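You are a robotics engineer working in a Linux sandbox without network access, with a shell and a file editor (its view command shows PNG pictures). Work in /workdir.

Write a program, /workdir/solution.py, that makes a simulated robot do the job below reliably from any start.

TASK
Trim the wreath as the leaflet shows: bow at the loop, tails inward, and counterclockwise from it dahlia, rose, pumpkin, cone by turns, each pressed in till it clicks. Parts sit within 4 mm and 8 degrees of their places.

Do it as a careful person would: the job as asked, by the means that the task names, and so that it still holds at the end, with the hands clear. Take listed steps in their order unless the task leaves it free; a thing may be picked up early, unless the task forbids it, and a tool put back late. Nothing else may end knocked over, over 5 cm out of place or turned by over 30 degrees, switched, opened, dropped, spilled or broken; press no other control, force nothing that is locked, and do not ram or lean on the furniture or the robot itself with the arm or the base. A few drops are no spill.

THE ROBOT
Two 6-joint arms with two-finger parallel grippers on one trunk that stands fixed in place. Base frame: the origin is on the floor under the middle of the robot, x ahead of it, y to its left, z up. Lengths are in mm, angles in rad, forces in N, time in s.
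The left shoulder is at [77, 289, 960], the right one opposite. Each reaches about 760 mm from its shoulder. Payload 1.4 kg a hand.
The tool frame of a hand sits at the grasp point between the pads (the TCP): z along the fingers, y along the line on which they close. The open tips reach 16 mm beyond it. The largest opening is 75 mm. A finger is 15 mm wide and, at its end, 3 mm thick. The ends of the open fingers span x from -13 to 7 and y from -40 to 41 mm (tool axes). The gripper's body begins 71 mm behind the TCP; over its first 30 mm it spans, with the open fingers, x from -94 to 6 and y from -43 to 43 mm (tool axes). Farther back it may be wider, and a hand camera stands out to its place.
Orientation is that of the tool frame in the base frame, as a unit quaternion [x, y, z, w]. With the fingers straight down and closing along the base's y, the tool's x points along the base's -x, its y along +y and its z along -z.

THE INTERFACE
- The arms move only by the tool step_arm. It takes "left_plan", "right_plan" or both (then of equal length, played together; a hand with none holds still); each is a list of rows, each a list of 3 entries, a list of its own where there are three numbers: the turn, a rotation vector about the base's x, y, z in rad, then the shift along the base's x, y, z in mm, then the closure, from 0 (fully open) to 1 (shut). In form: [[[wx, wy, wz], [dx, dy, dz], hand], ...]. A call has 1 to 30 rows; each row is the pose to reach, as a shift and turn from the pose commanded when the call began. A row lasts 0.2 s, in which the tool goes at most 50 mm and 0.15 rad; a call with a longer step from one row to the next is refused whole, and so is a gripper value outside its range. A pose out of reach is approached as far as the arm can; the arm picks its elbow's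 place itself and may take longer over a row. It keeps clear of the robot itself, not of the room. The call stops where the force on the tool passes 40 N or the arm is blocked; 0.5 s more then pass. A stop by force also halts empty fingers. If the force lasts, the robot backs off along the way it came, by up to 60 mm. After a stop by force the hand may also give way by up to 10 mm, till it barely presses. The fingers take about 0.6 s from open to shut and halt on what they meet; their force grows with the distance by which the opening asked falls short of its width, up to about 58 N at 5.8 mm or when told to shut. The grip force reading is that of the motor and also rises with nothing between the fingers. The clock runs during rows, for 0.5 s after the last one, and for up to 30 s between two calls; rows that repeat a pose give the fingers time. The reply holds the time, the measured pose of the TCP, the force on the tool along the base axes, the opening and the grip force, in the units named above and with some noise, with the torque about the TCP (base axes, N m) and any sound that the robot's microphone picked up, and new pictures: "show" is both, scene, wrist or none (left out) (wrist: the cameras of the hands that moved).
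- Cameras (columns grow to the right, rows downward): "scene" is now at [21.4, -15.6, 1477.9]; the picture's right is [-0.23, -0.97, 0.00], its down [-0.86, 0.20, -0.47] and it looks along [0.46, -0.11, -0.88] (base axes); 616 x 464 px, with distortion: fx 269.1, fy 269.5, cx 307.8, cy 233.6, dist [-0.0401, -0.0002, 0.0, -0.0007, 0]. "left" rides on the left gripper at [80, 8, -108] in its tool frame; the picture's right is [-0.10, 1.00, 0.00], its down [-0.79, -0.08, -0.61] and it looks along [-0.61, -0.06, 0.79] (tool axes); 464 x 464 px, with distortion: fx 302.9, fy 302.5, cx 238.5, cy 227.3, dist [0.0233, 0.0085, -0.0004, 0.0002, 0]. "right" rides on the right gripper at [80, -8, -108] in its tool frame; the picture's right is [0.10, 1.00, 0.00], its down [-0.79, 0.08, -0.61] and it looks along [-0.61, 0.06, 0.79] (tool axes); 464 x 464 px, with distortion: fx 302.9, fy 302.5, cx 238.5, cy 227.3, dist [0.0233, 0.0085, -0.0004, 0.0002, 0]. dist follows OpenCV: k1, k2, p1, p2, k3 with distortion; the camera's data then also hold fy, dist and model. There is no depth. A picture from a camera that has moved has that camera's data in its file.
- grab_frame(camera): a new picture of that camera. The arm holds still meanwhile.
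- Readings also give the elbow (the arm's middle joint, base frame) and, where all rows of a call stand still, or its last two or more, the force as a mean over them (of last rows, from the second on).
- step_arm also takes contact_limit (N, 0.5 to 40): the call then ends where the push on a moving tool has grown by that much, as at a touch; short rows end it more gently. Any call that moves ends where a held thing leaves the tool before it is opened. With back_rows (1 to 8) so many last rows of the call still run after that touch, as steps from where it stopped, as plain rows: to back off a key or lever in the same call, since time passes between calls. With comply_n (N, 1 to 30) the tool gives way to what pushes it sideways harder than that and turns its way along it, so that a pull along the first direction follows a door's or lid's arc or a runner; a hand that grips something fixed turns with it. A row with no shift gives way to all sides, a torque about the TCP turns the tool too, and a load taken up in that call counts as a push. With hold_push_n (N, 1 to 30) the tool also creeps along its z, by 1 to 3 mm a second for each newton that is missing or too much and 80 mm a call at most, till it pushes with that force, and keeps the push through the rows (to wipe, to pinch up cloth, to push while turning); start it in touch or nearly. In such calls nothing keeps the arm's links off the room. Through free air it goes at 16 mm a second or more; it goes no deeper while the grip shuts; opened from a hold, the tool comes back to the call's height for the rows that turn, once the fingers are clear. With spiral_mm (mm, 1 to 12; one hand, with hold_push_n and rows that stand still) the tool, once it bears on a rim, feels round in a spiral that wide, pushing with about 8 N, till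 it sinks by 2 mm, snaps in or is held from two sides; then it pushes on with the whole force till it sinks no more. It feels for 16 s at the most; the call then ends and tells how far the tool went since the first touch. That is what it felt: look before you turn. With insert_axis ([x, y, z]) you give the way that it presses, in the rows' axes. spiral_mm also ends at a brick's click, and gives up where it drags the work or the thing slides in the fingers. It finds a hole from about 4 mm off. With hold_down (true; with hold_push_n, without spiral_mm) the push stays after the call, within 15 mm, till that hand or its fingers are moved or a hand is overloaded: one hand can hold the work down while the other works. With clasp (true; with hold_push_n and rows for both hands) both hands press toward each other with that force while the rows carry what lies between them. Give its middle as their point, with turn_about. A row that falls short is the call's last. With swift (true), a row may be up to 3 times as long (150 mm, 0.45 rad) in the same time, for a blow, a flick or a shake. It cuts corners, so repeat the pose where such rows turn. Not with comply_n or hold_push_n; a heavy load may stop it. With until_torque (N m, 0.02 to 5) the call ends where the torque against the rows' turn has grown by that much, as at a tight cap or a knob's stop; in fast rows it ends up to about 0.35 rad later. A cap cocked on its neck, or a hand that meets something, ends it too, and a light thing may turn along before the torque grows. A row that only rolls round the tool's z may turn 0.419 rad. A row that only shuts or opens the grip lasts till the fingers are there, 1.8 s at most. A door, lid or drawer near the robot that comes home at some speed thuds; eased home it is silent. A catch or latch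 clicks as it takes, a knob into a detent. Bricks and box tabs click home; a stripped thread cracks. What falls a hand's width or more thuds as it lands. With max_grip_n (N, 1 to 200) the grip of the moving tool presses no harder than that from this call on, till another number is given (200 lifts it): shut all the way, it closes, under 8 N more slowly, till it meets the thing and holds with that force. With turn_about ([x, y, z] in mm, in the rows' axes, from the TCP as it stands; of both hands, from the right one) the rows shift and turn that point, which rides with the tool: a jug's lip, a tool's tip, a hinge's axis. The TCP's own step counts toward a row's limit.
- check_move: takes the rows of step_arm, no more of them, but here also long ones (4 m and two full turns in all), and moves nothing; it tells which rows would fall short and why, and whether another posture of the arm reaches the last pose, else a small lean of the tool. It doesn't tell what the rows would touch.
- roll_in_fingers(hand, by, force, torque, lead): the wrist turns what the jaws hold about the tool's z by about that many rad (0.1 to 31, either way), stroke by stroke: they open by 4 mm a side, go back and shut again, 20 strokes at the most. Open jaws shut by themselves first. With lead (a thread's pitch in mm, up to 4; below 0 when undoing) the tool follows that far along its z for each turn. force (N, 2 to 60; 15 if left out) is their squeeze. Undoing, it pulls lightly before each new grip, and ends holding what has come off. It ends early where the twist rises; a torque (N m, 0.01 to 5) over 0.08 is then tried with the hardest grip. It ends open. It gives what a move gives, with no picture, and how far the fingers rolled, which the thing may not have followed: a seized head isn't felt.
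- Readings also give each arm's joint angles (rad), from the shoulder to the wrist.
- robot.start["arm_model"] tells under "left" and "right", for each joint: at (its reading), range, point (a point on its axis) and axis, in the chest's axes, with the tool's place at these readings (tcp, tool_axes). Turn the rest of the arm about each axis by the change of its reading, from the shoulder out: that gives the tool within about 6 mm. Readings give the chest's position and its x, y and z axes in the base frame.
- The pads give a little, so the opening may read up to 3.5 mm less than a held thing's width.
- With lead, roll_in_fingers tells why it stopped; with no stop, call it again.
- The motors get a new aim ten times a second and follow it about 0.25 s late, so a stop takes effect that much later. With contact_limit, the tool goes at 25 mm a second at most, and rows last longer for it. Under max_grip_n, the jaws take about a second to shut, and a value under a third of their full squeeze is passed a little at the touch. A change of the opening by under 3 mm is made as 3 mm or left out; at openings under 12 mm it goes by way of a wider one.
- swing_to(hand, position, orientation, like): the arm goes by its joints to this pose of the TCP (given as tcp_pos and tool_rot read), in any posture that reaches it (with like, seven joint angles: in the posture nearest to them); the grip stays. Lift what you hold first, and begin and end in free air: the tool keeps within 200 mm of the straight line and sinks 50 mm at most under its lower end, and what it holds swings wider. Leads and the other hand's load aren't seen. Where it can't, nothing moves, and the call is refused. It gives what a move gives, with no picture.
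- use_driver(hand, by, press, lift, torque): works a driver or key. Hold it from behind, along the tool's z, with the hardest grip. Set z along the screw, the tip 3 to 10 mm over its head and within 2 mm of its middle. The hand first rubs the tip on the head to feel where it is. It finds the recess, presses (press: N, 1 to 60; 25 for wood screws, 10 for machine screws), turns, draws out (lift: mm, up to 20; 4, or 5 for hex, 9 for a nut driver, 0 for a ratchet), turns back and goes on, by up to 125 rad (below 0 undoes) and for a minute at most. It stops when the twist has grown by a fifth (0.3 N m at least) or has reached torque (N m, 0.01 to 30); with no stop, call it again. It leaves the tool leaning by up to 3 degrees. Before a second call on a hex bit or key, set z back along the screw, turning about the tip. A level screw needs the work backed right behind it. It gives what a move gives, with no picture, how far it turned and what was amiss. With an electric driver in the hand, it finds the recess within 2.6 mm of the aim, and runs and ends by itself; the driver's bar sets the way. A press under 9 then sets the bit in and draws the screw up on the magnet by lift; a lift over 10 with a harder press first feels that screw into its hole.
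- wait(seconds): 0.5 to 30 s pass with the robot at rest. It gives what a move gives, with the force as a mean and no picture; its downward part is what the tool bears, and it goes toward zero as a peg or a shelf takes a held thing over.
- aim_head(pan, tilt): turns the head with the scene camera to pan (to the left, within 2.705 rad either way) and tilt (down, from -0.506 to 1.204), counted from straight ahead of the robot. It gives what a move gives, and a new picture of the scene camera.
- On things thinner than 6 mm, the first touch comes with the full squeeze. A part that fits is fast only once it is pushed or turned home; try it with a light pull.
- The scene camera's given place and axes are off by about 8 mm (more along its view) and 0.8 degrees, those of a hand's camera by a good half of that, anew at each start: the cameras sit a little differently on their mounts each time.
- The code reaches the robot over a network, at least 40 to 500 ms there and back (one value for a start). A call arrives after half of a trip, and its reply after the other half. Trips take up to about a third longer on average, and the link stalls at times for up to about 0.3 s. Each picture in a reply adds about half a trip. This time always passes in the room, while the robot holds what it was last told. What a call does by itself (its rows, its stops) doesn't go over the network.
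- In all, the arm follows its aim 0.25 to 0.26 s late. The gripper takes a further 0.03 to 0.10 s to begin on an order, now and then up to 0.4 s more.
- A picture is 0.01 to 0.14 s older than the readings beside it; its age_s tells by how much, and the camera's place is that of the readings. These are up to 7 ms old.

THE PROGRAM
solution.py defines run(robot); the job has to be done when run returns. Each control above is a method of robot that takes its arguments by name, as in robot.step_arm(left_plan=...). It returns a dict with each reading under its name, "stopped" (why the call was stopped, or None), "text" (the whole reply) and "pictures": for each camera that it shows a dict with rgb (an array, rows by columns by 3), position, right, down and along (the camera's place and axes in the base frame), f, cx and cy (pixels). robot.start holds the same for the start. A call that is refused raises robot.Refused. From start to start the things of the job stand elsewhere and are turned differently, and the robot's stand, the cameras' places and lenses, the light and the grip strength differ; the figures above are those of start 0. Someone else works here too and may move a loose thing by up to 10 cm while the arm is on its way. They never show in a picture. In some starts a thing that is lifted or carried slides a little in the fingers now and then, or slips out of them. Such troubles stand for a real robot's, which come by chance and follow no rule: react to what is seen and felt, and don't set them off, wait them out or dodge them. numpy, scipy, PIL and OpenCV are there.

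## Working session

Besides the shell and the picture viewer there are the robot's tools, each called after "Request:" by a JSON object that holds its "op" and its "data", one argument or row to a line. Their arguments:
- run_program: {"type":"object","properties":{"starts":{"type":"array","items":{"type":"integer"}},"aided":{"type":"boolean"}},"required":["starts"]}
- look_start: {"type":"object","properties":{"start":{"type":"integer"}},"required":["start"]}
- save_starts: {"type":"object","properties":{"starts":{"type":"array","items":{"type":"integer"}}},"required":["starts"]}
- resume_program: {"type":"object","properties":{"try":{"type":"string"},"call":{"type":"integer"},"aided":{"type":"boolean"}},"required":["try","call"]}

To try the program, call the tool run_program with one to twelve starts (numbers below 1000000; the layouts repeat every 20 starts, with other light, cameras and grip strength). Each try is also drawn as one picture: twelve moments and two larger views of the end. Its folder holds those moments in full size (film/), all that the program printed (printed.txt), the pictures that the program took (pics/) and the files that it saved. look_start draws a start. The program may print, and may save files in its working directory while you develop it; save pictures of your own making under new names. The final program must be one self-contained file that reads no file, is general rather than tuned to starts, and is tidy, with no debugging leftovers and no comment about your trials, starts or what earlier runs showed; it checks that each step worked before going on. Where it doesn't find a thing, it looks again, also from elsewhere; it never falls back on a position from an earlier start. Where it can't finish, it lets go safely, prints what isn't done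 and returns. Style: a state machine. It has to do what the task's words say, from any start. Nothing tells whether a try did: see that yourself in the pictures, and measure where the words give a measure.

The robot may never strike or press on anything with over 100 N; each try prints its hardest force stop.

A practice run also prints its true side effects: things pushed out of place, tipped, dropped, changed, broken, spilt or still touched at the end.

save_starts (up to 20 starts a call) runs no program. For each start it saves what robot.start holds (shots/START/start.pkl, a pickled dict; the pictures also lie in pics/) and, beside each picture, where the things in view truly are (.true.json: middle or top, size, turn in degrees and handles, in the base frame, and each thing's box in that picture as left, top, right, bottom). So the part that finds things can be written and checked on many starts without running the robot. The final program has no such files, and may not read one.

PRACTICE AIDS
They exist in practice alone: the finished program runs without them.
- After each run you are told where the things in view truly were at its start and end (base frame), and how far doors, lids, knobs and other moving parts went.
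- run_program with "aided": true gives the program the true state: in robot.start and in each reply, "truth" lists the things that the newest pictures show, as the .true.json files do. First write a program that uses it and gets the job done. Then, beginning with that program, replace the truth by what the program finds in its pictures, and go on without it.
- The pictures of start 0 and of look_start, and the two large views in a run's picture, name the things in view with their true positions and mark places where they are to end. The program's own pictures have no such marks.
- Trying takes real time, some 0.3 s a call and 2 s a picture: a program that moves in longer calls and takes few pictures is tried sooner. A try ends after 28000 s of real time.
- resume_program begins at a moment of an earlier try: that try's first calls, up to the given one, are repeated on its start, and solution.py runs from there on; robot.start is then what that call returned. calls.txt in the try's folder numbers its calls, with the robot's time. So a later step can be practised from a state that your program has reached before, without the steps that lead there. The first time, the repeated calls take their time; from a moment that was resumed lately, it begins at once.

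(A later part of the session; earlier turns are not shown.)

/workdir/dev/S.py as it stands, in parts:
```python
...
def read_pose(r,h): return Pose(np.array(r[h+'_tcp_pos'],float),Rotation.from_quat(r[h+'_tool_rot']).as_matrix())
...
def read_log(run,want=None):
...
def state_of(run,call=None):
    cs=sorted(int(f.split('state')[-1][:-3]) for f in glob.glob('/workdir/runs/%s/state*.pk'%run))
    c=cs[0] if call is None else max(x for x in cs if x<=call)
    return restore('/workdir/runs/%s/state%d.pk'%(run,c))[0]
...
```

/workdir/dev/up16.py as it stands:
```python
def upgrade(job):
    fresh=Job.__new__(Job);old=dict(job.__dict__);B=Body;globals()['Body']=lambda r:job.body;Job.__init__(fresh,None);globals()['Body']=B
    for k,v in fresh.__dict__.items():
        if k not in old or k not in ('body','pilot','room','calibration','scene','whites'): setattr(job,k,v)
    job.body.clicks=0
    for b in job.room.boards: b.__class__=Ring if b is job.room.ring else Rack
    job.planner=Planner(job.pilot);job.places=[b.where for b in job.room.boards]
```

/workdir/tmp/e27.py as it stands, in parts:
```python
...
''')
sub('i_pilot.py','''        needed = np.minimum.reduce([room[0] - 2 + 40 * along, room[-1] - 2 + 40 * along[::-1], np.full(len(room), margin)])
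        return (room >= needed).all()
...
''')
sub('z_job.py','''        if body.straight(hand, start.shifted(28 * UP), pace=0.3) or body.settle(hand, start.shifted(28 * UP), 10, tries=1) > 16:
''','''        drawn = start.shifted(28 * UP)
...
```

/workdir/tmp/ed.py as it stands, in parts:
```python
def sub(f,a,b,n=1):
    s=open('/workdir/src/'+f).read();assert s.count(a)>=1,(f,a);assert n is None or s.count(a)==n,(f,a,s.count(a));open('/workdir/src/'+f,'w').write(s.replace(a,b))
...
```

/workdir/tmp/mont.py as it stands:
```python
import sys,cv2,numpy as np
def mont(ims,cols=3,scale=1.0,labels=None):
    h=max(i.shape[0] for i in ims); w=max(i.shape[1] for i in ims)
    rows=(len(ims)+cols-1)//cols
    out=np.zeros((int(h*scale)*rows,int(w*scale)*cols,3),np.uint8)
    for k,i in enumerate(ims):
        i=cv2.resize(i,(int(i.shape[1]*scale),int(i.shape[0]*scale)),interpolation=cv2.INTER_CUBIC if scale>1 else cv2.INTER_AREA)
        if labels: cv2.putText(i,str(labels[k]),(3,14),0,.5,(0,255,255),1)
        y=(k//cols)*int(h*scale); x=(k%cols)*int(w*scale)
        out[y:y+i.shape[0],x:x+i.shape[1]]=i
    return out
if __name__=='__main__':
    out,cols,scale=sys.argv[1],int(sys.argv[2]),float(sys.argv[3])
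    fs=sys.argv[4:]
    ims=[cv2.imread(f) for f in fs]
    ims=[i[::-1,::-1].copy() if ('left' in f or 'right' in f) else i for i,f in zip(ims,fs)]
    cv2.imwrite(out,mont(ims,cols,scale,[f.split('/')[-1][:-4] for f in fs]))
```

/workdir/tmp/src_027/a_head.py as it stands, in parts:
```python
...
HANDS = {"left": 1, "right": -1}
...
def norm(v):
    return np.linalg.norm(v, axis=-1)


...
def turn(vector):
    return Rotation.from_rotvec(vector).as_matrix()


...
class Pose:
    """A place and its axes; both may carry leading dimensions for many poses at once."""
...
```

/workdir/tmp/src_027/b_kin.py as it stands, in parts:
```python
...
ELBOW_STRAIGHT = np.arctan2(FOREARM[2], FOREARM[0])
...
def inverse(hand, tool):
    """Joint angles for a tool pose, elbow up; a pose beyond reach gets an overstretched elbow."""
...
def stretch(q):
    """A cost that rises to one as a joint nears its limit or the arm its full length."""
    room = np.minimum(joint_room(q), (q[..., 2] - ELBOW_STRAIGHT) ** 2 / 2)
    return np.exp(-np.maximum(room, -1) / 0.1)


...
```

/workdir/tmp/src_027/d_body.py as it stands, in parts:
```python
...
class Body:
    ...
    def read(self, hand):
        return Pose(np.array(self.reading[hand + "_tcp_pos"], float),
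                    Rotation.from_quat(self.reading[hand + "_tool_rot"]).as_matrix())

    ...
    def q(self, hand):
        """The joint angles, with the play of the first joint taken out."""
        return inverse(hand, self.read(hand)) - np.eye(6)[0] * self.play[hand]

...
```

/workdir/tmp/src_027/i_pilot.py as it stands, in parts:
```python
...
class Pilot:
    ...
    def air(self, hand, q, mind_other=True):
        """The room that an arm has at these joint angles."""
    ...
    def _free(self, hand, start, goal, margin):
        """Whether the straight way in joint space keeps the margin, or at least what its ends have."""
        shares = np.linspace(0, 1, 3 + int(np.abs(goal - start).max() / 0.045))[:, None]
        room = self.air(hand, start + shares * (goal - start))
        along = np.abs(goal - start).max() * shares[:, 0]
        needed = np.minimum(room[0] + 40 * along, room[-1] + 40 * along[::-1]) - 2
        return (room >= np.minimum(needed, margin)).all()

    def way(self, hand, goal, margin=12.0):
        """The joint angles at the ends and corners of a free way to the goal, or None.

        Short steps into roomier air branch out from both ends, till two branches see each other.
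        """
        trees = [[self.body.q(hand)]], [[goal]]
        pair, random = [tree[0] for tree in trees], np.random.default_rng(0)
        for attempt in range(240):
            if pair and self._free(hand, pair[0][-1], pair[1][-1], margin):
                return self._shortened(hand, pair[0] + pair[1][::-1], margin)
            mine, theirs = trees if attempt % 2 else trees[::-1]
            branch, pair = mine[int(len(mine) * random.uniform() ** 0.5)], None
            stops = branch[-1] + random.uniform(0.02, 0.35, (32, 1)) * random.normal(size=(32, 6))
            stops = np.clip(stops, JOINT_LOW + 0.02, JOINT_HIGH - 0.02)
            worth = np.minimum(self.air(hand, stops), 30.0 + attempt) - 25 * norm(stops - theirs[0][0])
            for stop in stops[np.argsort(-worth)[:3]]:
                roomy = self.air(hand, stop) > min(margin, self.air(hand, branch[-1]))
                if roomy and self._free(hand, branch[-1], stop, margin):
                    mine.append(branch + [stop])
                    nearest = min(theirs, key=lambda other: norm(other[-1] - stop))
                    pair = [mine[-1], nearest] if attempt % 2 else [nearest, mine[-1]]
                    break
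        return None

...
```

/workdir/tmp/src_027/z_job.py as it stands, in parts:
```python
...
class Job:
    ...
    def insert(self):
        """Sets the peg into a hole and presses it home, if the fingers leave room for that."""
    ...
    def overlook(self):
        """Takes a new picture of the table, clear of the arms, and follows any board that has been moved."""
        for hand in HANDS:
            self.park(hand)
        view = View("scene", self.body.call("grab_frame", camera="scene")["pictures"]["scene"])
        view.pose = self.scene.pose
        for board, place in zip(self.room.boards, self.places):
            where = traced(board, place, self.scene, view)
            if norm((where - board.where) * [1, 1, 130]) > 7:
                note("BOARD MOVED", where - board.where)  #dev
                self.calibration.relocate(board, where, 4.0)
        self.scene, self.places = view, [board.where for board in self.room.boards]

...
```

View /workdir/tmp/m.png

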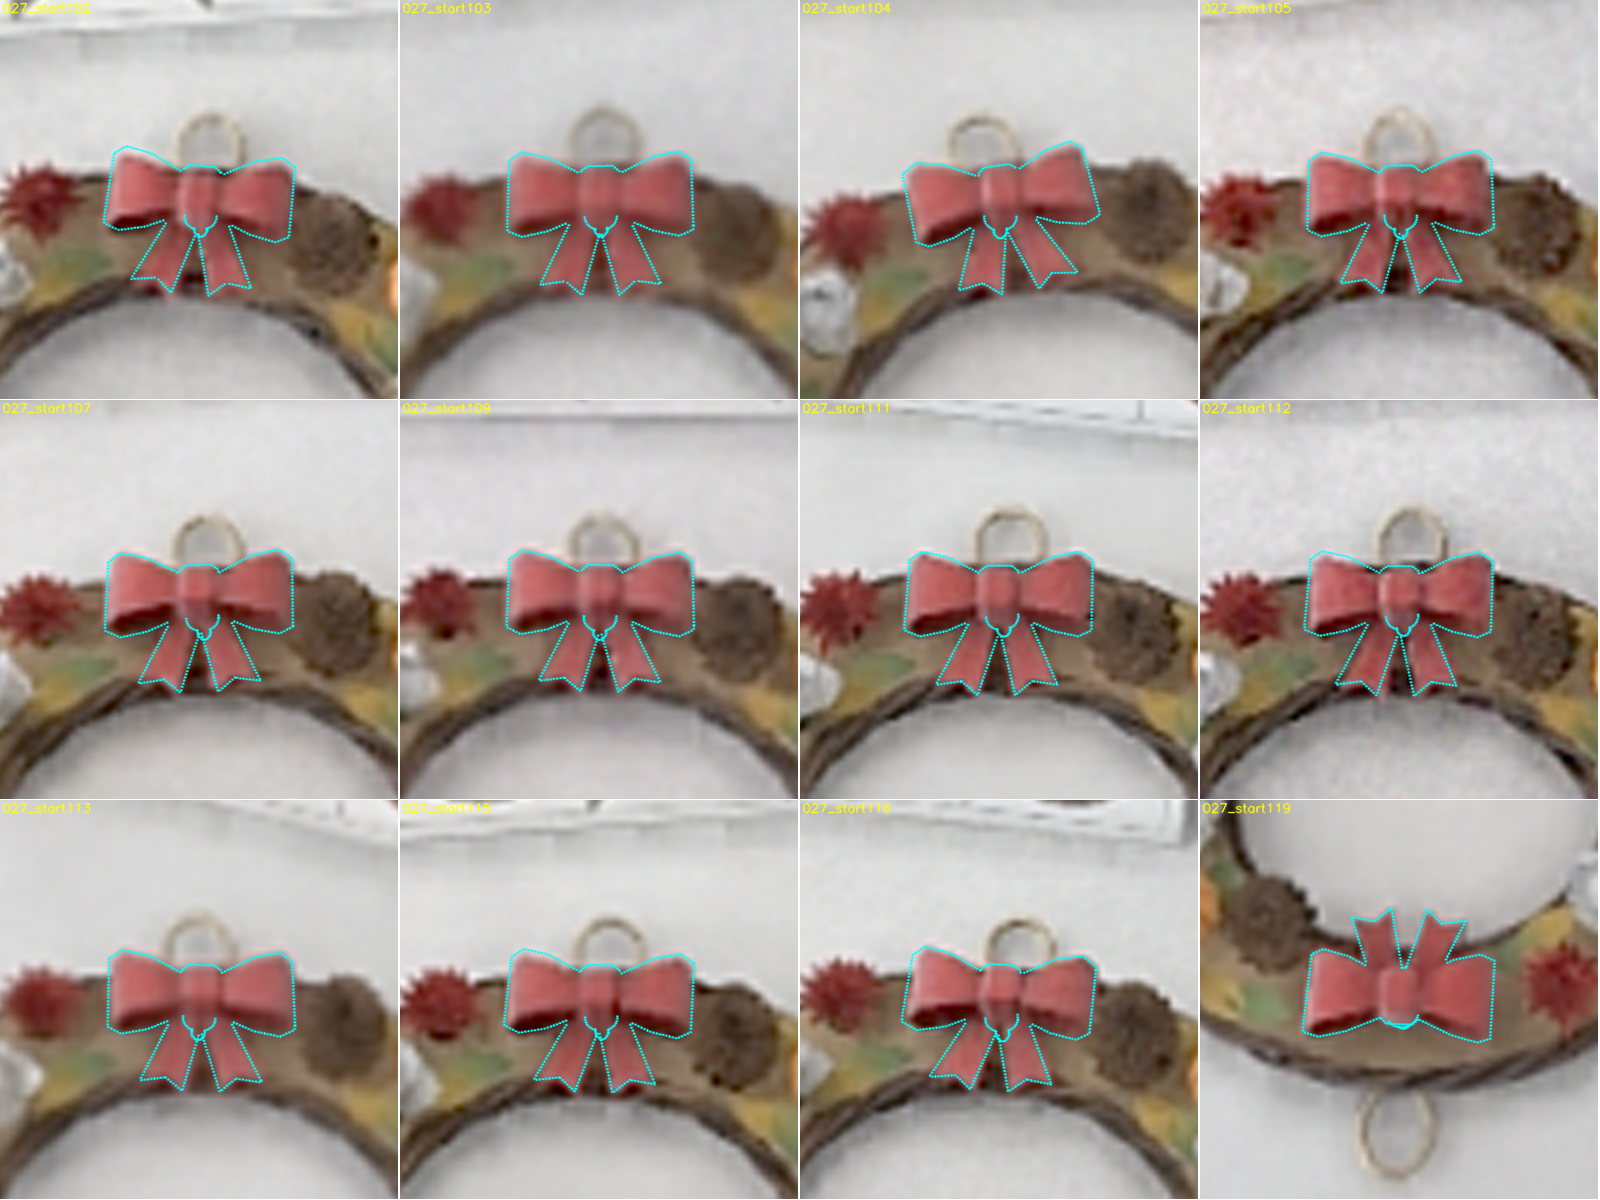

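```bash
cd /workdir && python3 - <<'E'
import sys;sys.path.insert(0,'/workdir/dev')
from S import *
L=read_log('027_start116',[])
for i in range(418,426):
    n,k,r=L[i];print(i,n,r.get('right_tcp_pos'),r.get('right_joint angles'),r.get('right_wrist_force'),r.get('right_elbow'),r['clock'])
    if 'right_tcp_pos' in r: print('    ',inverse('right',read_pose(r,'right')))
print(L[420][2]['text'])
p0=read_pose(L[419][2],'right');plan=L[420][1]['right_plan']
P=Pose(p0.pos+np.array([x[1] for x in plan]),turn(np.array([x[0] for x in plan]))@p0.rot)
print(np.c_[P.pos,inverse('right',P)])
job=state_of('027_start116',420);print(job.room.leaflet)
E
```

```text
418 step_arm [602.5, 126.6, 893.9] [0.656, 1.031, 0.0, 1.018, -0.038, 1.539, 0.026] [1.8, 1.3, 0.3] [254.9, -149.0, 1096.1] 773.8
     [ 0.66  1.03  1.02 -0.04  1.54  0.03]
419 step_arm [602.2, 126.4, 894.1] [0.656, 1.031, 0.0, 1.016, -0.033, 1.536, 0.03] [-0.2, -0.8, -0.9] [254.9, -150.0, 1096.0] 775.1
     [ 0.66  1.03  1.02 -0.03  1.53  0.03]
420 step_arm [767.7, -111.3, 1024.2] [0.356, 1.15, 0.0, 0.534, 0.11, 2.206, 0.956] [-4.5, -1.9, -1.2] [305.0, -208.7, 1067.7] 779.3
     [0.36 1.15 0.53 0.11 2.21 0.96]
421 wait [761.8, -113.2, 977.2] [0.356, 1.152, 0.0, 0.634, 0.106, 2.206, 0.956] [-14.4, -6.1, -3.3] [305.0, -208.9, 1066.9] 780.6
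     [0.36 1.15 0.63 0.11 2.21 0.96]
422 step_arm [486.7, -297.7, 1350.5] [-0.079, -0.101, 0.0, 1.218, 0.41, 1.388, 0.119] [-0.3, 0.3, 0.8] [53.1, -299.0, 1223.0] 785.3
     [-0.08 -0.1   1.22  0.41  1.39  0.12]
423 wait [487.2, -296.9, 1351.2] [-0.075, -0.101, 0.0, 1.22, 0.405, 1.388, 0.119] [0.1, 0.5, 0.6] [53.1, -299.0, 1223.0] 786.5
     [-0.08 -0.1   1.22  0.4   1.39  0.12]
424 step_arm [486.1, -299.2, 1255.4] [0.0, -0.246, 0.0, 1.665, 0.206, 1.567, 0.005] [0.7, -0.8, 1.3] [16.0, -300.1, 1215.9] 788.7
     [ 0.   -0.25  1.67  0.21  1.57  0.01]
425 wait [486.1, -299.2, 1254.5] [0.0, -0.248, 0.0, 1.669, 0.204, 1.567, 0.005] [0.6, -0.2, 0.2] [15.1, -299.9, 1216.0] 789.9
     [ 0.   -0.25  1.67  0.2   1.57  0.01]
clock: 779.3
left_tcp_pos: [484.6, 295.7, 1263.2]
left_tool_rot: [0.006, 0.717, -0.005, 0.697]
left_wrist_force: [-0.1, 0.8, -0.7]
left_wrist_torque: [0.02, -0.02, -0.01]
left_width: 75.0
left_grasp_force: 0.0
left_joint angles: [0.007, -0.253, 0.0, 1.662, 0.194, 1.562, 0.0]
left_elbow: [14.0, 300.0, 1216.0]
right_tcp_pos: [767.7, -111.3, 1024.2]
right_tool_rot: [0.406, 0.651, 0.168, 0.618]
right_wrist_force: [-4.5, -1.9, -1.2]
right_wrist_torque: [0.0, 0.05, 0.0]
right_width: 75.0
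right_grasp_force: 0.0
right_joint angles: [0.356, 1.15, 0.0, 0.534, 0.11, 2.206, 0.956]
right_elbow: [305.0, -208.7, 1067.7]
right joints allow a turn about the tool's z of: [1.047, 0.0]
chest position: [-0.1, 0.0, 960.1]
chest axes: [[1.0, 0.0, 0.0], [0.0, 1.0, 0.0], [0.0, 0.0, 1.0]]
head pan, tilt: [-0.002, 1.0]
stops so far: 1
stopped in row 14 (right hand): the arm was blocked; the commanded pose is now the measured one
[[ 608.81  122.03  899.08    0.65    1.03    1.     -0.03    1.55    0.06]
 [ 621.72  112.96  909.17    0.63    1.03    0.97   -0.03    1.59    0.11]
 [ 640.31   98.54  924.65    0.61    1.04    0.93   -0.02    1.64    0.18]
 [ 659.8    81.4   942.28    0.58    1.04    0.89   -0.02    1.7     0.26]
 [ 678.01   63.1   960.35    0.55    1.05    0.84   -0.01    1.76    0.34]
 [ 694.85   43.68  978.8     0.53    1.05    0.8    -0.01    1.82    0.42]
 [ 710.24   23.17  997.58    0.5     1.06    0.75    0.      1.87    0.5 ]
 [ 724.08    1.63 1016.66    0.48    1.06    0.7     0.01    1.93    0.59]
 [ 736.28  -20.9  1035.96    0.45    1.07    0.66    0.01    1.99    0.67]
 [ 746.75  -44.33 1055.43    0.42    1.07    0.61    0.02    2.05    0.74]
 [ 755.4   -68.59 1074.99    0.4     1.08    0.57    0.03    2.1     0.82]
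 [ 761.55  -91.05 1092.61    0.38    1.08    0.53    0.03    2.15    0.89]
 [ 764.76 -106.32 1104.33    0.36    1.08    0.5     0.04    2.19    0.94]
 [ 766.1  -114.02 1110.18    0.35    1.09    0.48    0.04    2.2     0.97]]
[801.   181.5   -0.14]
```

```bash
cd /workdir && python3 - <<'E'
import sys;sys.path.insert(0,'tmp')
from ed import sub
sub('z_job.py',"            if norm((where - board.where) * [1, 1, 130]) > 7:\n","            if min(norm((where - known) * [1, 1, 130]) for known in (place, board.where)) > 7:\n")
sub('i_pilot.py',"            for stop in stops[np.argsort(-worth)[:3]]:\n","            for stop in stops[np.argsort(40 * stretch(stops) - worth)[:3]]:\n")
E
cat > tmp/way.py <<'E'
import sys;sys.path.insert(0,'/workdir/dev')
from S import *
import inspect as _i
src=open('/workdir/tmp/src_027/i_pilot.py').read();g=dict(globals());exec(src,g);Old=g['Pilot']
res=[]
for d in sorted(glob.glob('/workdir/runs/027_*'))[int(sys.argv[1])::2]:
    run=d.split('/')[-1];L=read_log(run,[]);job=state_of(run,300);prev=dict(L[0][2]);i=1;seq=[]
    R=[dict(prev)]
    for n,k,r in L[1:]: prev.update(r);R.append(dict(prev))
    i=45
    while i<len(L):
        n,k,r=L[i]
        if n=='step_arm' and len(list(k.values())[0])>=6:
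            h='left' if 'left_plan' in k else 'right';j=i
            while j+1<len(L) and L[j+1][0]=='step_arm' and h+'_plan' in L[j+1][1] and len(L[j+1][1][h+'_plan'])>=3: j+=1
            if j>i and j+1<len(L) and L[j+1][0]=='wait':
                job.body.reading=R[i-1];goal=inverse(h,read_pose(R[j],h));job.pilot.loads=dict.fromkeys(HANDS)
                if job.pilot.air(h,goal)>-3 and job.pilot.air(h,job.body.q(h))>-3 and not job.pilot._free(h,job.body.q(h),goal,12.):
                    out=[]
                    for P in (Old,Pilot):
                        t=time.time();w=P.way(job.pilot,h,goal)
                        out+=[np.nan,np.nan,time.time()-t] if w is None else [min([x[2] for x in w[1:-1]]+[9])-ELBOW_STRAIGHT,norm(np.diff(w,axis=0)).sum(),time.time()-t]
                    res.append(out)
            i=j
        i+=1
res=np.array(res);print(len(res),'fail',np.isnan(res).sum(0),'mean',np.nanmean(res,0),'bend<.35',(res[:,[0,3]]<.35).sum(0),'<.5',(res[:,[0,3]]<.5).sum(0),np.sort(res[:,3])[:5])
E
(python3 tmp/way.py 0 & python3 tmp/way.py 1; wait)
```

```text
424 fail [0 0 0 0 0 0] mean [1.77 2.36 0.05 1.78 2.34 0.06] bend<.35 [3 0] <.5 [15  0] [0.59 0.61 0.63 0.64 0.66]
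435 fail [1 1 0 1 1 0] mean [1.76 2.26 0.06 1.77 2.26 0.06] bend<.35 [6 0] <.5 [13  0] [0.5  0.53 0.58 0.6  0.6 ]
```

```bash
cd /workdir && cat src/c_cam.py src/g_parts.py src/j_sight.py
```

```text
# ---------------------------------------------------------------- cameras

def given_pose(picture):
    u, _, v = np.linalg.svd(np.array([picture["right"], picture["down"], picture["along"]], float).T)
    return Pose(np.array(picture["position"], float), u @ v)


class View:
    """A picture with its lens and the camera's pose as far as it is known."""

    def __init__(self, camera, picture):
        self.camera = camera
        self.rgb = np.ascontiguousarray(picture["rgb"])
        self.focal = np.array([picture["f"], picture.get("fy", picture["f"])], float)
        self.centre = np.array([picture["cx"], picture["cy"]], float)
        self.dist = np.array(picture.get("dist", np.zeros(5)), float)
        self.pose = given_pose(picture)
        self.q = None

    def pixels(self, local):
        """Pixels of points given in the camera's axes; points behind it fall far outside."""
        xy = local[..., :2] / np.maximum(local[..., 2:], 1e-3)
        xy = xy / np.maximum(norm(xy) / 2.0, 1.0)[..., None]
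        x, y = xy[..., 0], xy[..., 1]
        k1, k2, p1, p2, k3 = self.dist
        r = x * x + y * y
        gain = 1 + r * (k1 + r * (k2 + r * k3))
        bent = np.stack([x * gain + 2 * p1 * x * y + p2 * (r + 2 * x * x),
                         y * gain + p1 * (r + 2 * y * y) + 2 * p2 * x * y], -1)
        return bent * self.focal + self.centre

    def project(self, points):
        return self.pixels((np.asarray(points, float) - self.pose.pos) @ self.pose.rot)

    def rays(self, pixels):
        matrix = np.array([[self.focal[0], 0, self.centre[0]], [0, self.focal[1], self.centre[1]], [0, 0, 1]])
        flat = cv2.undistortPoints(np.asarray(pixels, float).reshape(-1, 1, 2), matrix, self.dist)[:, 0]
        return unit(np.c_[flat, np.ones(len(flat))] @ self.pose.rot.T)

    def at_height(self, pixels, z):
        rays = self.rays(pixels)
        return self.pose.pos + rays * ((z - self.pose.pos[2]) / np.minimum(rays[:, 2], -1e-3))[:, None]

    def inside(self, pixels, border=0):
        return ((pixels >= border) & (pixels <= np.array(self.rgb.shape[1::-1]) - 1 - border)).all(-1)


def sample(image, pixels, outside=0.0):
    """An image's values at pixels of any shape, interpolated."""
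    flat = np.asarray(pixels, np.float32).reshape(-1, 2)
    padded = np.zeros((-(-len(flat) // 512) * 512, 2), np.float32)
    padded[:len(flat)] = flat
    values = cv2.remap(image, padded.reshape(-1, 512, 2), None, cv2.INTER_LINEAR,
                       borderMode=cv2.BORDER_CONSTANT, borderValue=(outside,) * 4)
    return values.reshape((-1,) + image.shape[2:])[:len(flat)].reshape(np.shape(pixels)[:-1] + image.shape[2:])


def blur(image, sigma):
    return cv2.GaussianBlur(image, (0, 0), sigma)


def disc(radius):
    return cv2.getStructuringElement(cv2.MORPH_ELLIPSE, (2 * radius + 1, 2 * radius + 1))
# ---------------------------------------------------------------- the parts

PEG_LENGTH = 14.0


@dataclass
class Piece:
    """A convex piece of a part; rough tells how far the true edge strays from it."""
    colour: str
    rough: float
    corners: np.ndarray


def turned(colour, rough, *outline):
    """A round piece whose outline lists heights with their radii."""
    spokes = axis_turn(2, np.linspace(0, 2 * np.pi, 24, endpoint=False))[..., 0]
    return Piece(colour, rough, np.concatenate([radius * spokes + height * UP for height, radius in outline]))


def ribbons(corners):
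    return [Piece("red", 0.7, np.array(corners, float) * [1, side, 1]) for side in (1, -1)]


PEG = turned("green", 0.15, (0, 0.8), (0.9, 2.1), (3, 3), (PEG_LENGTH, 3))
COLLAR = turned("green", 0.3, (PEG_LENGTH, 7.5), (21, 7.5))
SEPALS = turned("green", 3.0, (21, 9), (27, 6))


class Kind:
    """A sort of part, with the origin at the peg's tip and z up the stem.

    The waist is the height at which the head is gripped, the width what the fingers then read.
    """
    CELL = 1.5

    def __init__(self, name, waist, width, head, leaves=()):
        self.name, self.waist, self.width, self.head = name, waist, width, head
        self.colour = head[0].colour
        self.round = len(head) == 1
        self.pieces = [PEG, COLLAR, *leaves, *head]
        self.corners = np.concatenate([piece.corners for piece in self.pieces])
        self.low = self.corners.min(0) - 30
        steps = [np.arange(low, high + 30, self.CELL) for low, high in zip(self.low, self.corners.max(0))]
        cells = np.stack(np.meshgrid(*steps, indexing="ij"), -1)
        solid = np.zeros(cells.shape[:3], bool)
        for piece in self.pieces:
            near = ((cells > piece.corners.min(0) - 1) & (cells < piece.corners.max(0) + 1)).all(-1)
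            planes = np.unique(ConvexHull(piece.corners).equations.round(4), axis=0)
            solid[near] |= (cells[near] @ planes[:, :3].T + planes[:, 3]).max(1) < 0.4
        outside, inside = ndimage.distance_transform_edt(~solid), ndimage.distance_transform_edt(solid)
        self.distances = (self.CELL * np.where(solid, 0.5 - inside, outside - 0.5)).astype(np.float32)

    def distance(self, local):
        index = np.moveaxis((local - self.low) / self.CELL, -1, 0)
        return ndimage.map_coordinates(self.distances, index, order=1, cval=99.0)

    def spheres(self):
        """Centres and radii of spheres that fill the part."""
        spheres = [(0, 0, 3, 4), (0, 0, 10, 4), (0, 0, 17, 9)]
        for piece in self.head:
            middle = (piece.corners.min(0) + piece.corners.max(0)) / 2
            spheres.append((*middle, norm(piece.corners - middle).max()))
        return np.array(spheres)[:, :3], np.array(spheres)[:, 3]


DAHLIA = Kind("dahlia", 30.0, 46.0, [turned("red", 2.5, (25, 8), (27, 20), (32, 21), (38, 15), (42, 6))], [SEPALS])
ROSE = Kind("rose", 37.0, 38.0,
            [turned("pale", 3.0, (26, 7), (28, 12), (32, 17), (39, 20), (44, 15), (47, 8))], [SEPALS])
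PUMPKIN = Kind("pumpkin", 35.0, 41.0,
               [turned("orange", 0.8, (20, 9), (21.5, 14), (24, 18), (29, 21), (35, 22), (41, 20.5), (46, 16.5),
                       (49, 10))])
CONE = Kind("cone", 42.0, 41.0,
            [turned("brown", 2.0, (21, 9), (27, 16), (36, 19.5), (48, 19), (58, 15), (66, 9), (70, 3))])
KNOT = Piece("red", 0.5, np.array([(x, y, z) for inset, heights in ((0, (24, 39.5)), (3, (21, 42.5))) for z in heights
                                   for a, b in ((10.4 - inset, 5.8 - inset), (7.4 - inset, 8.8 - inset))
                                   for x in (a, -a) for y in (b, -b)], float))
LOOPS = ribbons([(side * half, y, z) for y, half, *heights in ((8, 8.5, 26.7, 35.4), (24, 14.9, 24, 40.2),
                                                               (36, 18.3, 24.5, 39.8), (42.1, 18.8, 30, 33))
                 for side in (1, -1) for z in heights])
TAILS = [piece for edge in (((-9.3, -1.1), (-49.2, 8.4)), ((-6.1, 12.3), (-43.6, 26.9)))
         for piece in ribbons([(x, y, z) for x, y in (*edge, (-41.7, 15.8), (-7.7, 5.6)) for z in (23.2, 24.2)])]
BOW = Kind("bow", 33.0, 21.0, [KNOT, *LOOPS, *TAILS])
KINDS = [DAHLIA, ROSE, PUMPKIN, CONE, BOW]
HOLE_KINDS = [BOW] + [DAHLIA, ROSE, PUMPKIN, CONE] * 4


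@dataclass(eq=False)
class Part:
    """A part and its pose, on the table or in a hand's frame."""
    kind: Kind
    pose: Pose

    @property
    def middle(self):
        return self.pose.place(self.kind.waist * UP)

    @property
    def axis(self):
        return self.pose.rot[:, 2]

    def distance(self, points):
        return self.kind.distance((points - self.pose.pos) @ self.pose.rot)

    def on(self, pose):
        """The same part, given in the frame around this pose."""
        return Part(self.kind, pose @ self.pose)

    def nudged(self, step):
        """Turned about its middle by step[:3] and shifted by step[3:]."""
        rot = turn(step[:3]) @ self.pose.rot
        return Part(self.kind, Pose(self.middle + step[3:] - self.kind.waist * rot[:, 2], rot))


def same_place(part, other):
    return part.kind is other.kind and norm((part.middle - other.middle)[:2]) < 30


def seated(ring, hole):
    """The part that belongs in a hole of the ring, at its place."""
    return Part(HOLE_KINDS[hole], Pose(ring.holes()[hole] - PEG_LENGTH * UP, ring.pose().rot))
# ---------------------------------------------------------------- seeing parts

def soft(value, width):
    return np.clip(0.5 + value / width, 0, 1)


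def crinkle(light, plain, sigma):
    """How much the brightness varies on a small scale, among the plain pixels alone."""
    def mean(image, width):
        return blur(image * plain, width) / (blur(plain, width) + 1e-3)
    return mean(np.abs(mean(light, sigma / 3) - mean(light, sigma)), sigma)


def shaded(image, width):
    """An image whose patches of sunlight on the table are dimmed to the light of the rest."""
    sunny = soft(image.min(2) - 1.25, 0.2)
    return image / (1 + blur((image - 1) * sunny[..., None], width) / np.maximum(blur(sunny, width), 0.4)[..., None])


def colour_maps(image):
    """How surely each pixel has each of the parts' colours; one half where the dark hands may hide it."""
    red, green, blue = np.moveaxis(blur(image, 0.7), 2, 0)
    total = red + green + blue + 0.06
    hue = (green - blue) / np.maximum(red - blue, 0.02)
    strength = (red - blue) / (red + 0.02)
    chroma = (np.maximum.reduce([red, green, blue]) - np.minimum.reduce([red, green, blue])) / total
    warm = np.minimum(soft(hue - 0.16, 0.1), soft(0.6 - hue, 0.1))
    grey = np.minimum(soft(0.07 - chroma, 0.04), soft(green - 0.3, 0.1))
    petals = crinkle(np.log(image.mean(2) + 0.02), cv2.erode(np.float32(grey > 0.5), disc(1)), 3.0)
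    maps = {"green": soft((green - np.maximum(red, blue)) / total - 0.025, 0.04),
            "red": soft((red - green - 3 * np.maximum(green - blue, 0)) / total - 0.07, 0.08),
            "orange": np.minimum.reduce([warm, soft(strength - 0.54, 0.12), soft(red - 0.4, 0.1)]),
            "brown": np.minimum.reduce([warm, soft(strength - 0.2, 0.12), soft(0.44 - red, 0.16)]),
            "pale": grey * (0.2 + 0.8 * soft(petals - 0.024, 0.02))}
    for name in ("brown", "pale"):
        maps[name] = cv2.morphologyEx(maps[name], cv2.MORPH_CLOSE, disc(2))
    hidden = 0.5 * np.minimum(soft(0.06 - chroma, 0.03), soft(0.36 - green, 0.12))
    return {name: np.maximum(sure, hidden).astype(np.float32) for name, sure in maps.items()}


def hand_mask(view, tool, opening):
    """Where a hand at this pose covers the picture."""
    finger = np.array([(x, opening / 2 + y, z) for z, low, high, thick in FINGER_SECTIONS
                       for x in (low, high) for y in (0, thick)])
    palm = np.array(list(itertools.product([-94.0, 8.0], [-43.0, 43.0], [-88.0, -60.0])))
    mask = np.zeros(view.rgb.shape[:2], np.uint8)
    for corners in (finger, finger * [1, -1, 1], palm):
        cv2.fillConvexPoly(mask, cv2.convexHull(view.project(tool.place(corners)).astype(np.int32)), 1)
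    return cv2.dilate(mask, disc(3)) > 0


class Sight:
    """A view's colours, with the camera's pose in the frame in which a part is sought and how far off that may be."""

    def __init__(self, view, white, hands=(), frame=None, doubt=0.5):
        self.view, self.doubt = view, doubt
        self.camera = view.pose if frame is None else frame.inverse() @ view.pose
        self.image = view.rgb.astype(np.float32) / np.float32(white)
        self.maps = colour_maps(shaded(self.image, 40.0) if frame is None else self.image)
        for tool, opening in hands:
            covered = hand_mask(view, tool, opening)
            self.maps["brown"][covered] = self.maps["pale"][covered] = 0.5

    def project(self, points):
        return self.view.pixels((points - self.camera.pos) @ self.camera.rot)

    def leeway(self, point):
        """The covariance of where a thing at this point seems to be; its size tells little of its distance."""
        line = point - self.camera.pos
        return self.doubt ** 2 * np.eye(3) + 0.04 ** 2 * np.outer(line, line)

    def scale(self, point):
        """Pixels for a millimetre at this point."""
        return self.view.focal[0] / max(norm(point - self.camera.pos), 30.0)


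def outline(part, sight):
    """Points on the visible edges of a part's pieces, with their normals in the picture and their pieces."""
    pieces, scale = part.kind.pieces, sight.scale(part.middle)
    corners = [part.pose.place(piece.corners) for piece in pieces]
    corners = [c[cv2.convexHull(sight.project(c).astype(np.float32), returnPoints=False)[:, 0]] for c in corners]
    hulls = [sight.project(c) for c in corners]
    sides = [unit(np.roll(hull, -1, 0) - hull) @ [[0, -1], [1, 0]] for hull in hulls]
    found = []
    for i, piece in enumerate(pieces):
        loop = np.vstack([corners[i], corners[i][:1]])
        run = np.r_[0, np.cumsum(norm(np.diff(sight.project(loop), axis=0)))]
        marks = np.arange(0, run[-1], scale * (0.8 + piece.rough))
        points = np.stack([np.interp(marks, run, column) for column in loop.T], 1)
        normals = sides[i][np.searchsorted(run, marks, "right") - 1]
        beside = sight.project(points) + 1.2 * scale * normals
        sightline = points[:, None] + unit(sight.camera.pos - points)[:, None] * np.arange(3.0, 60, 3)[:, None]
        shown = part.distance(sightline).min(1) > -1.3
        for j, other in enumerate(pieces):
            if j != i and other.colour == piece.colour:
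                shown &= ((beside[:, None] - hulls[j]) * sides[j]).sum(-1).max(1) > 0
        found.append((points[shown], normals[shown], np.full(shown.sum(), i)))
    return [np.concatenate(column) for column in zip(*found)]


def find_edges(part, sight, reach):
    """For a part's outline: how far out each true edge lies (in mm) and how clear it is."""
    points, normals, index = outline(part, sight)
    offsets, clear = np.zeros(len(points)), np.zeros(len(points))
    for i, piece in enumerate(part.kind.pieces):
        mine = index == i
        if not mine.any():
            continue
        start, outwards = sight.project(points[mine])[:, None], normals[mine][:, None] * sight.scale(part.middle)
        side = int(4 * (2.6 + piece.rough / 2))
        count = int(4 * (reach + 0.5 + 1.5 * piece.rough)) + side
        steps = np.arange(-count, count + 1) / 4
        profiles = sample(sight.maps[piece.colour], start + outwards * steps[:, None], 0.5)
        kernel = np.sin(np.pi * np.arange(-side, side + 1) / side)
        change = sliding_window_view(profiles, len(kernel), 1) @ (-2 * kernel / np.abs(kernel).sum())
        best = (change - 0.15 * np.abs(steps[side:-side] / steps[-side])).argmax(1)
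        found = steps[side + best]
        clear[mine] = soft(change[np.arange(len(best)), best] - 0.58, 0.16) * (best > 0) * (best < change.shape[1] - 1)
        if piece.rough < 1:
            colours = sample(sight.image, start + outwards * (found[:, None] + np.linspace(-2.4, 2.4, 17))[..., None])
            inner, outer = colours[:, :3].mean(1, keepdims=True), colours[:, -3:].mean(1, keepdims=True)
            contrast = ((inner - outer) ** 2).sum(-1)
            shares = np.clip(((colours[:, 3:-3] - outer) * (inner - outer)).sum(-1) / (contrast + 1e-6), 0, 1)
            found = found + (contrast[:, 0] > 0.02) * 0.3 * (shares - 0.5).sum(1)
        offsets[mine] = found
    return points, normals, index, offsets, clear


def likeness(part, sight, floor=-np.inf):
    """The area of a part's picture that has the due colours, less the area that hasn't: of its head and its stem."""
    labels = np.zeros(sight.image.shape[:2], np.uint8)
    pieces = part.kind.pieces
    for piece in pieces if part.pose.local(sight.camera.pos)[2] > 23 else pieces[::-1]:
        corners = np.maximum(part.pose.place(piece.corners), [-np.inf, -np.inf, floor])
        hull = cv2.convexHull(np.int32(8 * sight.project(corners)))
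        cv2.fillConvexPoly(labels, hull, 2 if piece.colour == "green" else 1, shift=3)
    return np.array([(2 * sight.maps[colour][labels == label] - 1).sum() for label, colour
                     in ((1, part.kind.colour), (2, "green"))]) / sight.scale(part.middle) ** 2


@dataclass
class Fit:
    """A part fitted to pictures: the covariance of its turn and shift, and how much of its head and stem was seen."""
    part: Part
    cover: np.ndarray
    head: float
    stem: float

    @property
    def tilt_doubt(self):
        across = self.part.pose.rot[:, :2 if self.part.kind.round else 3]
        return np.sqrt(np.linalg.eigvalsh(across.T @ self.cover[:3, :3] @ across)[-1])


def spread(angle, shift):
    return np.diag(np.r_[np.broadcast_to(angle, 3), np.broadcast_to(shift, 3)] ** 2)


def fit_part(guess, cover, sights, reaches=(5.0, 4.0, 3.0, 2.0, 1.5, 1.0, 1.0)):
    """Moves a part from a guess, which may be off by this covariance, till its edges lie on those in the pictures."""
    prior = np.linalg.inv(block_diag(cover, *(sight.leeway(guess.middle) for sight in sights)))
    roughs = np.array([piece.rough for piece in guess.kind.pieces])
    state, part = np.zeros(len(prior)), guess
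    for reach in reaches:
        normal, pull, seen = prior.copy(), -prior @ state, []
        for n, sight in enumerate(sights):
            own = slice(6 + 3 * n, 9 + 3 * n)
            moved = part.nudged(np.r_[np.zeros(3), state[own]])
            points, normals, index, offsets, clear = find_edges(moved, sight, reach)
            shifts = sight.project(points[:, None] + np.eye(3)) - sight.project(points)[:, None]
            outwards = (shifts * normals[:, None]).sum(-1) / sight.scale(part.middle)
            slopes = np.zeros((len(points), len(state)))
            slopes[:, :3] = np.cross(points - moved.middle, outwards)
            slopes[:, 3:6] = slopes[:, own] = outwards
            noise = np.hypot(roughs[index], 0.5 / sight.scale(part.middle))
            agree = clear / (1 + (offsets / (1.5 * noise + 0.5 * (reach - 1))) ** 2)
            weight = agree / (2 * noise + 0.5 * (reach - 1)) ** 2
            normal += slopes.T @ (slopes * weight[:, None])
            pull += slopes.T @ (offsets * weight)
            seen.append((agree, index))
        step = np.linalg.solve(normal, pull)
        state, part = state + step, part.nudged(step[:6])
    agree, index = (np.concatenate(column) for column in zip(*seen))
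    head = index >= len(roughs) - len(guess.kind.head)
    return Fit(part, np.linalg.inv(normal)[:6, :6], agree[head].sum() / max(head.sum(), 1), agree[index < 2].sum())


class InHand:
    """Where a hand's own camera sees the tip and the middle of a held part, in millimetres across its view."""

    def __init__(self, held, sight):
        fit = fit_part(held, spread(0.06, 4.0), [sight])
        self.stem = fit.stem
        self.places = sight.project([fit.part.pose.pos, fit.part.middle]) / sight.scale(held.middle)

    def slide(self, earlier):
        """How far the part has moved; its tip counts only where the stem shows about as well as it did."""
        tip, middle = norm(self.places - earlier.places)
        return max(tip if self.stem > 0.6 * earlier.stem > 4 else 0.0, middle - 0.5)


def postures(kind):
    """Axes in which a part may lie."""
    if kind.round:
        share, yaw = np.linspace(1, -1, 260), 2.4 * np.arange(260)
        return axis_turn(2, yaw) @ axis_turn(1, np.arccos(share))
    yaw, pitch, roll = grid_of(rad(np.arange(0, 360, 12)), rad([-26, -8, 8, 30]), rad([-32, -12, 0, 12, 32, 180]))
    return axis_turn(2, yaw) @ axis_turn(1, pitch) @ axis_turn(0, roll)


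def probes(kind):
    """Points about a part's middle that are to show its colour (positive weight), not to show it, or to be green."""
    points = np.random.default_rng(1).uniform(kind.corners.min(0) - 12, kind.corners.max(0) + 12, (4000, 3))
    depth = kind.distance(points)
    inside = points[(depth < (-2 if kind.round else 0.5)) & (points[:, 2] > 24)][:36]
    outside = points[(depth > 5) & (depth < 9) & (points[:, 2] > 20)][:24]
    stem = np.outer([2.0, 7.0, 12.0, 17.0, 20.0], UP)
    return [(0, 1.0, inside), (0, -0.6, outside), (1, 0.5 if kind.round else 0.1, stem)]


def seek_part(kind, sights, centre, reach, sockets=None, expected=None):
    """The best fit of a part whose middle is within a reach of the centre, however it lies, and its likeness.

    With sockets, the holes that it may stand in, it is sought on the table and is upright in case of doubt.
    An expected part, too, wins in case of doubt.
    """
    cell, rim = 3.0, 21
    count = np.ceil(np.broadcast_to(reach, 3) / cell).astype(int)
    cells = centre + cell * np.stack(np.meshgrid(*[np.arange(-n - rim, n + rim + 1) for n in count], indexing="ij"), -1)
    votes = np.ones((2,) + cells.shape[:3], np.float32)
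    for sight in sights:
        head, green = (blur(sight.maps[name], 1.2 * sight.scale(centre)) for name in (kind.colour, "green"))
        both = np.dstack([head, np.maximum(np.minimum(1.4 * green, 1), 0.4 * head)])
        votes = np.minimum(votes, np.moveaxis(sample(both, sight.project(cells), 0.5), -1, 0))
    rots, cells = postures(kind), cells[rim:-rim, rim:-rim, rim:-rim]
    scores = np.zeros((len(rots), *cells.shape[:3]), np.float32)
    for layer, weight, points in probes(kind):
        shifts = rim + np.round((points - kind.waist * UP) @ np.swapaxes(rots, 1, 2) / cell).astype(int).clip(-rim, rim)
        windows = sliding_window_view(votes[layer] * np.float32(weight / len(points)), cells.shape[:3])
        for shift in np.swapaxes(shifts, 0, 1):
            scores += windows[tuple(shift.T)]
    if sockets is not None:
        above = cells[0, 0, :, 2] + ((kind.corners - kind.waist * UP) @ rots[:, 2].T).min(0)[:, None] - TABLE_Z
        scores -= (0.03 * np.maximum(-3 - above, 0) + 0.004 * np.maximum(above - 7, 0))[:, None, None]
    flat = scores.reshape(len(rots), -1)
    best, places, found = flat.max(1), cells.reshape(-1, 3)[flat.argmax(1)], []

    def worth(part, floor=-np.inf):
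        return np.mean([likeness(part, sight, floor) for sight in sights], 0) @ [1.0, 2.0]

    def consider(guess, cover, floor=-np.inf, favour=1.0):
        fit = fit_part(guess, cover, sights)
        if favour == 1 and sockets is not None and kind.round and angle_between(fit.part.axis, UP) < rad(35):
            return
        score = worth(fit.part, floor)
        found.append((score + (favour - 1) * abs(score) + 4 * fit.stem, fit))

    if expected is not None:
        consider(expected, spread(0.15, 4.0), favour=1.05)
    if sockets is not None and kind.round:
        nearest = sockets[norm(sockets - places[0]).argmin()]
        if norm((nearest - places[0])[:2]) < 10:
            standing = Part(kind, Pose(nearest - RACK_DEPTH * UP, rots[0]))
            consider(standing, spread(0.004, [1.5, 1.5, 0.5]), floor=BOARD_Z, favour=1.2)
        else:
            standing = Part(kind, Pose(lift(places[0, :2], TABLE_Z), rots[0]))
            consider(standing, spread(0.004, [6.0, 6.0, 0.7]), favour=1.15)
    guesses = []
    for attempt in range(4 if kind.round else 40):
        i = best.argmax()
        guesses.append(Part(kind, Pose(places[i] - kind.waist * rots[i, :, 2], rots[i])))
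        alike = angle_between(rots[..., 2], rots[i, :, 2]) < 0.4
        best[alike & (kind.round | (angle_between(rots[..., 0], rots[i, :, 0]) < 0.4))] = -np.inf
    for guess in guesses[:2] + sorted(guesses[2:], key=worth)[-4:]:
        consider(guess, spread(0.25, 6.0))
    score, fit = max(found, key=lambda pair: pair[0])
    return fit, score
```

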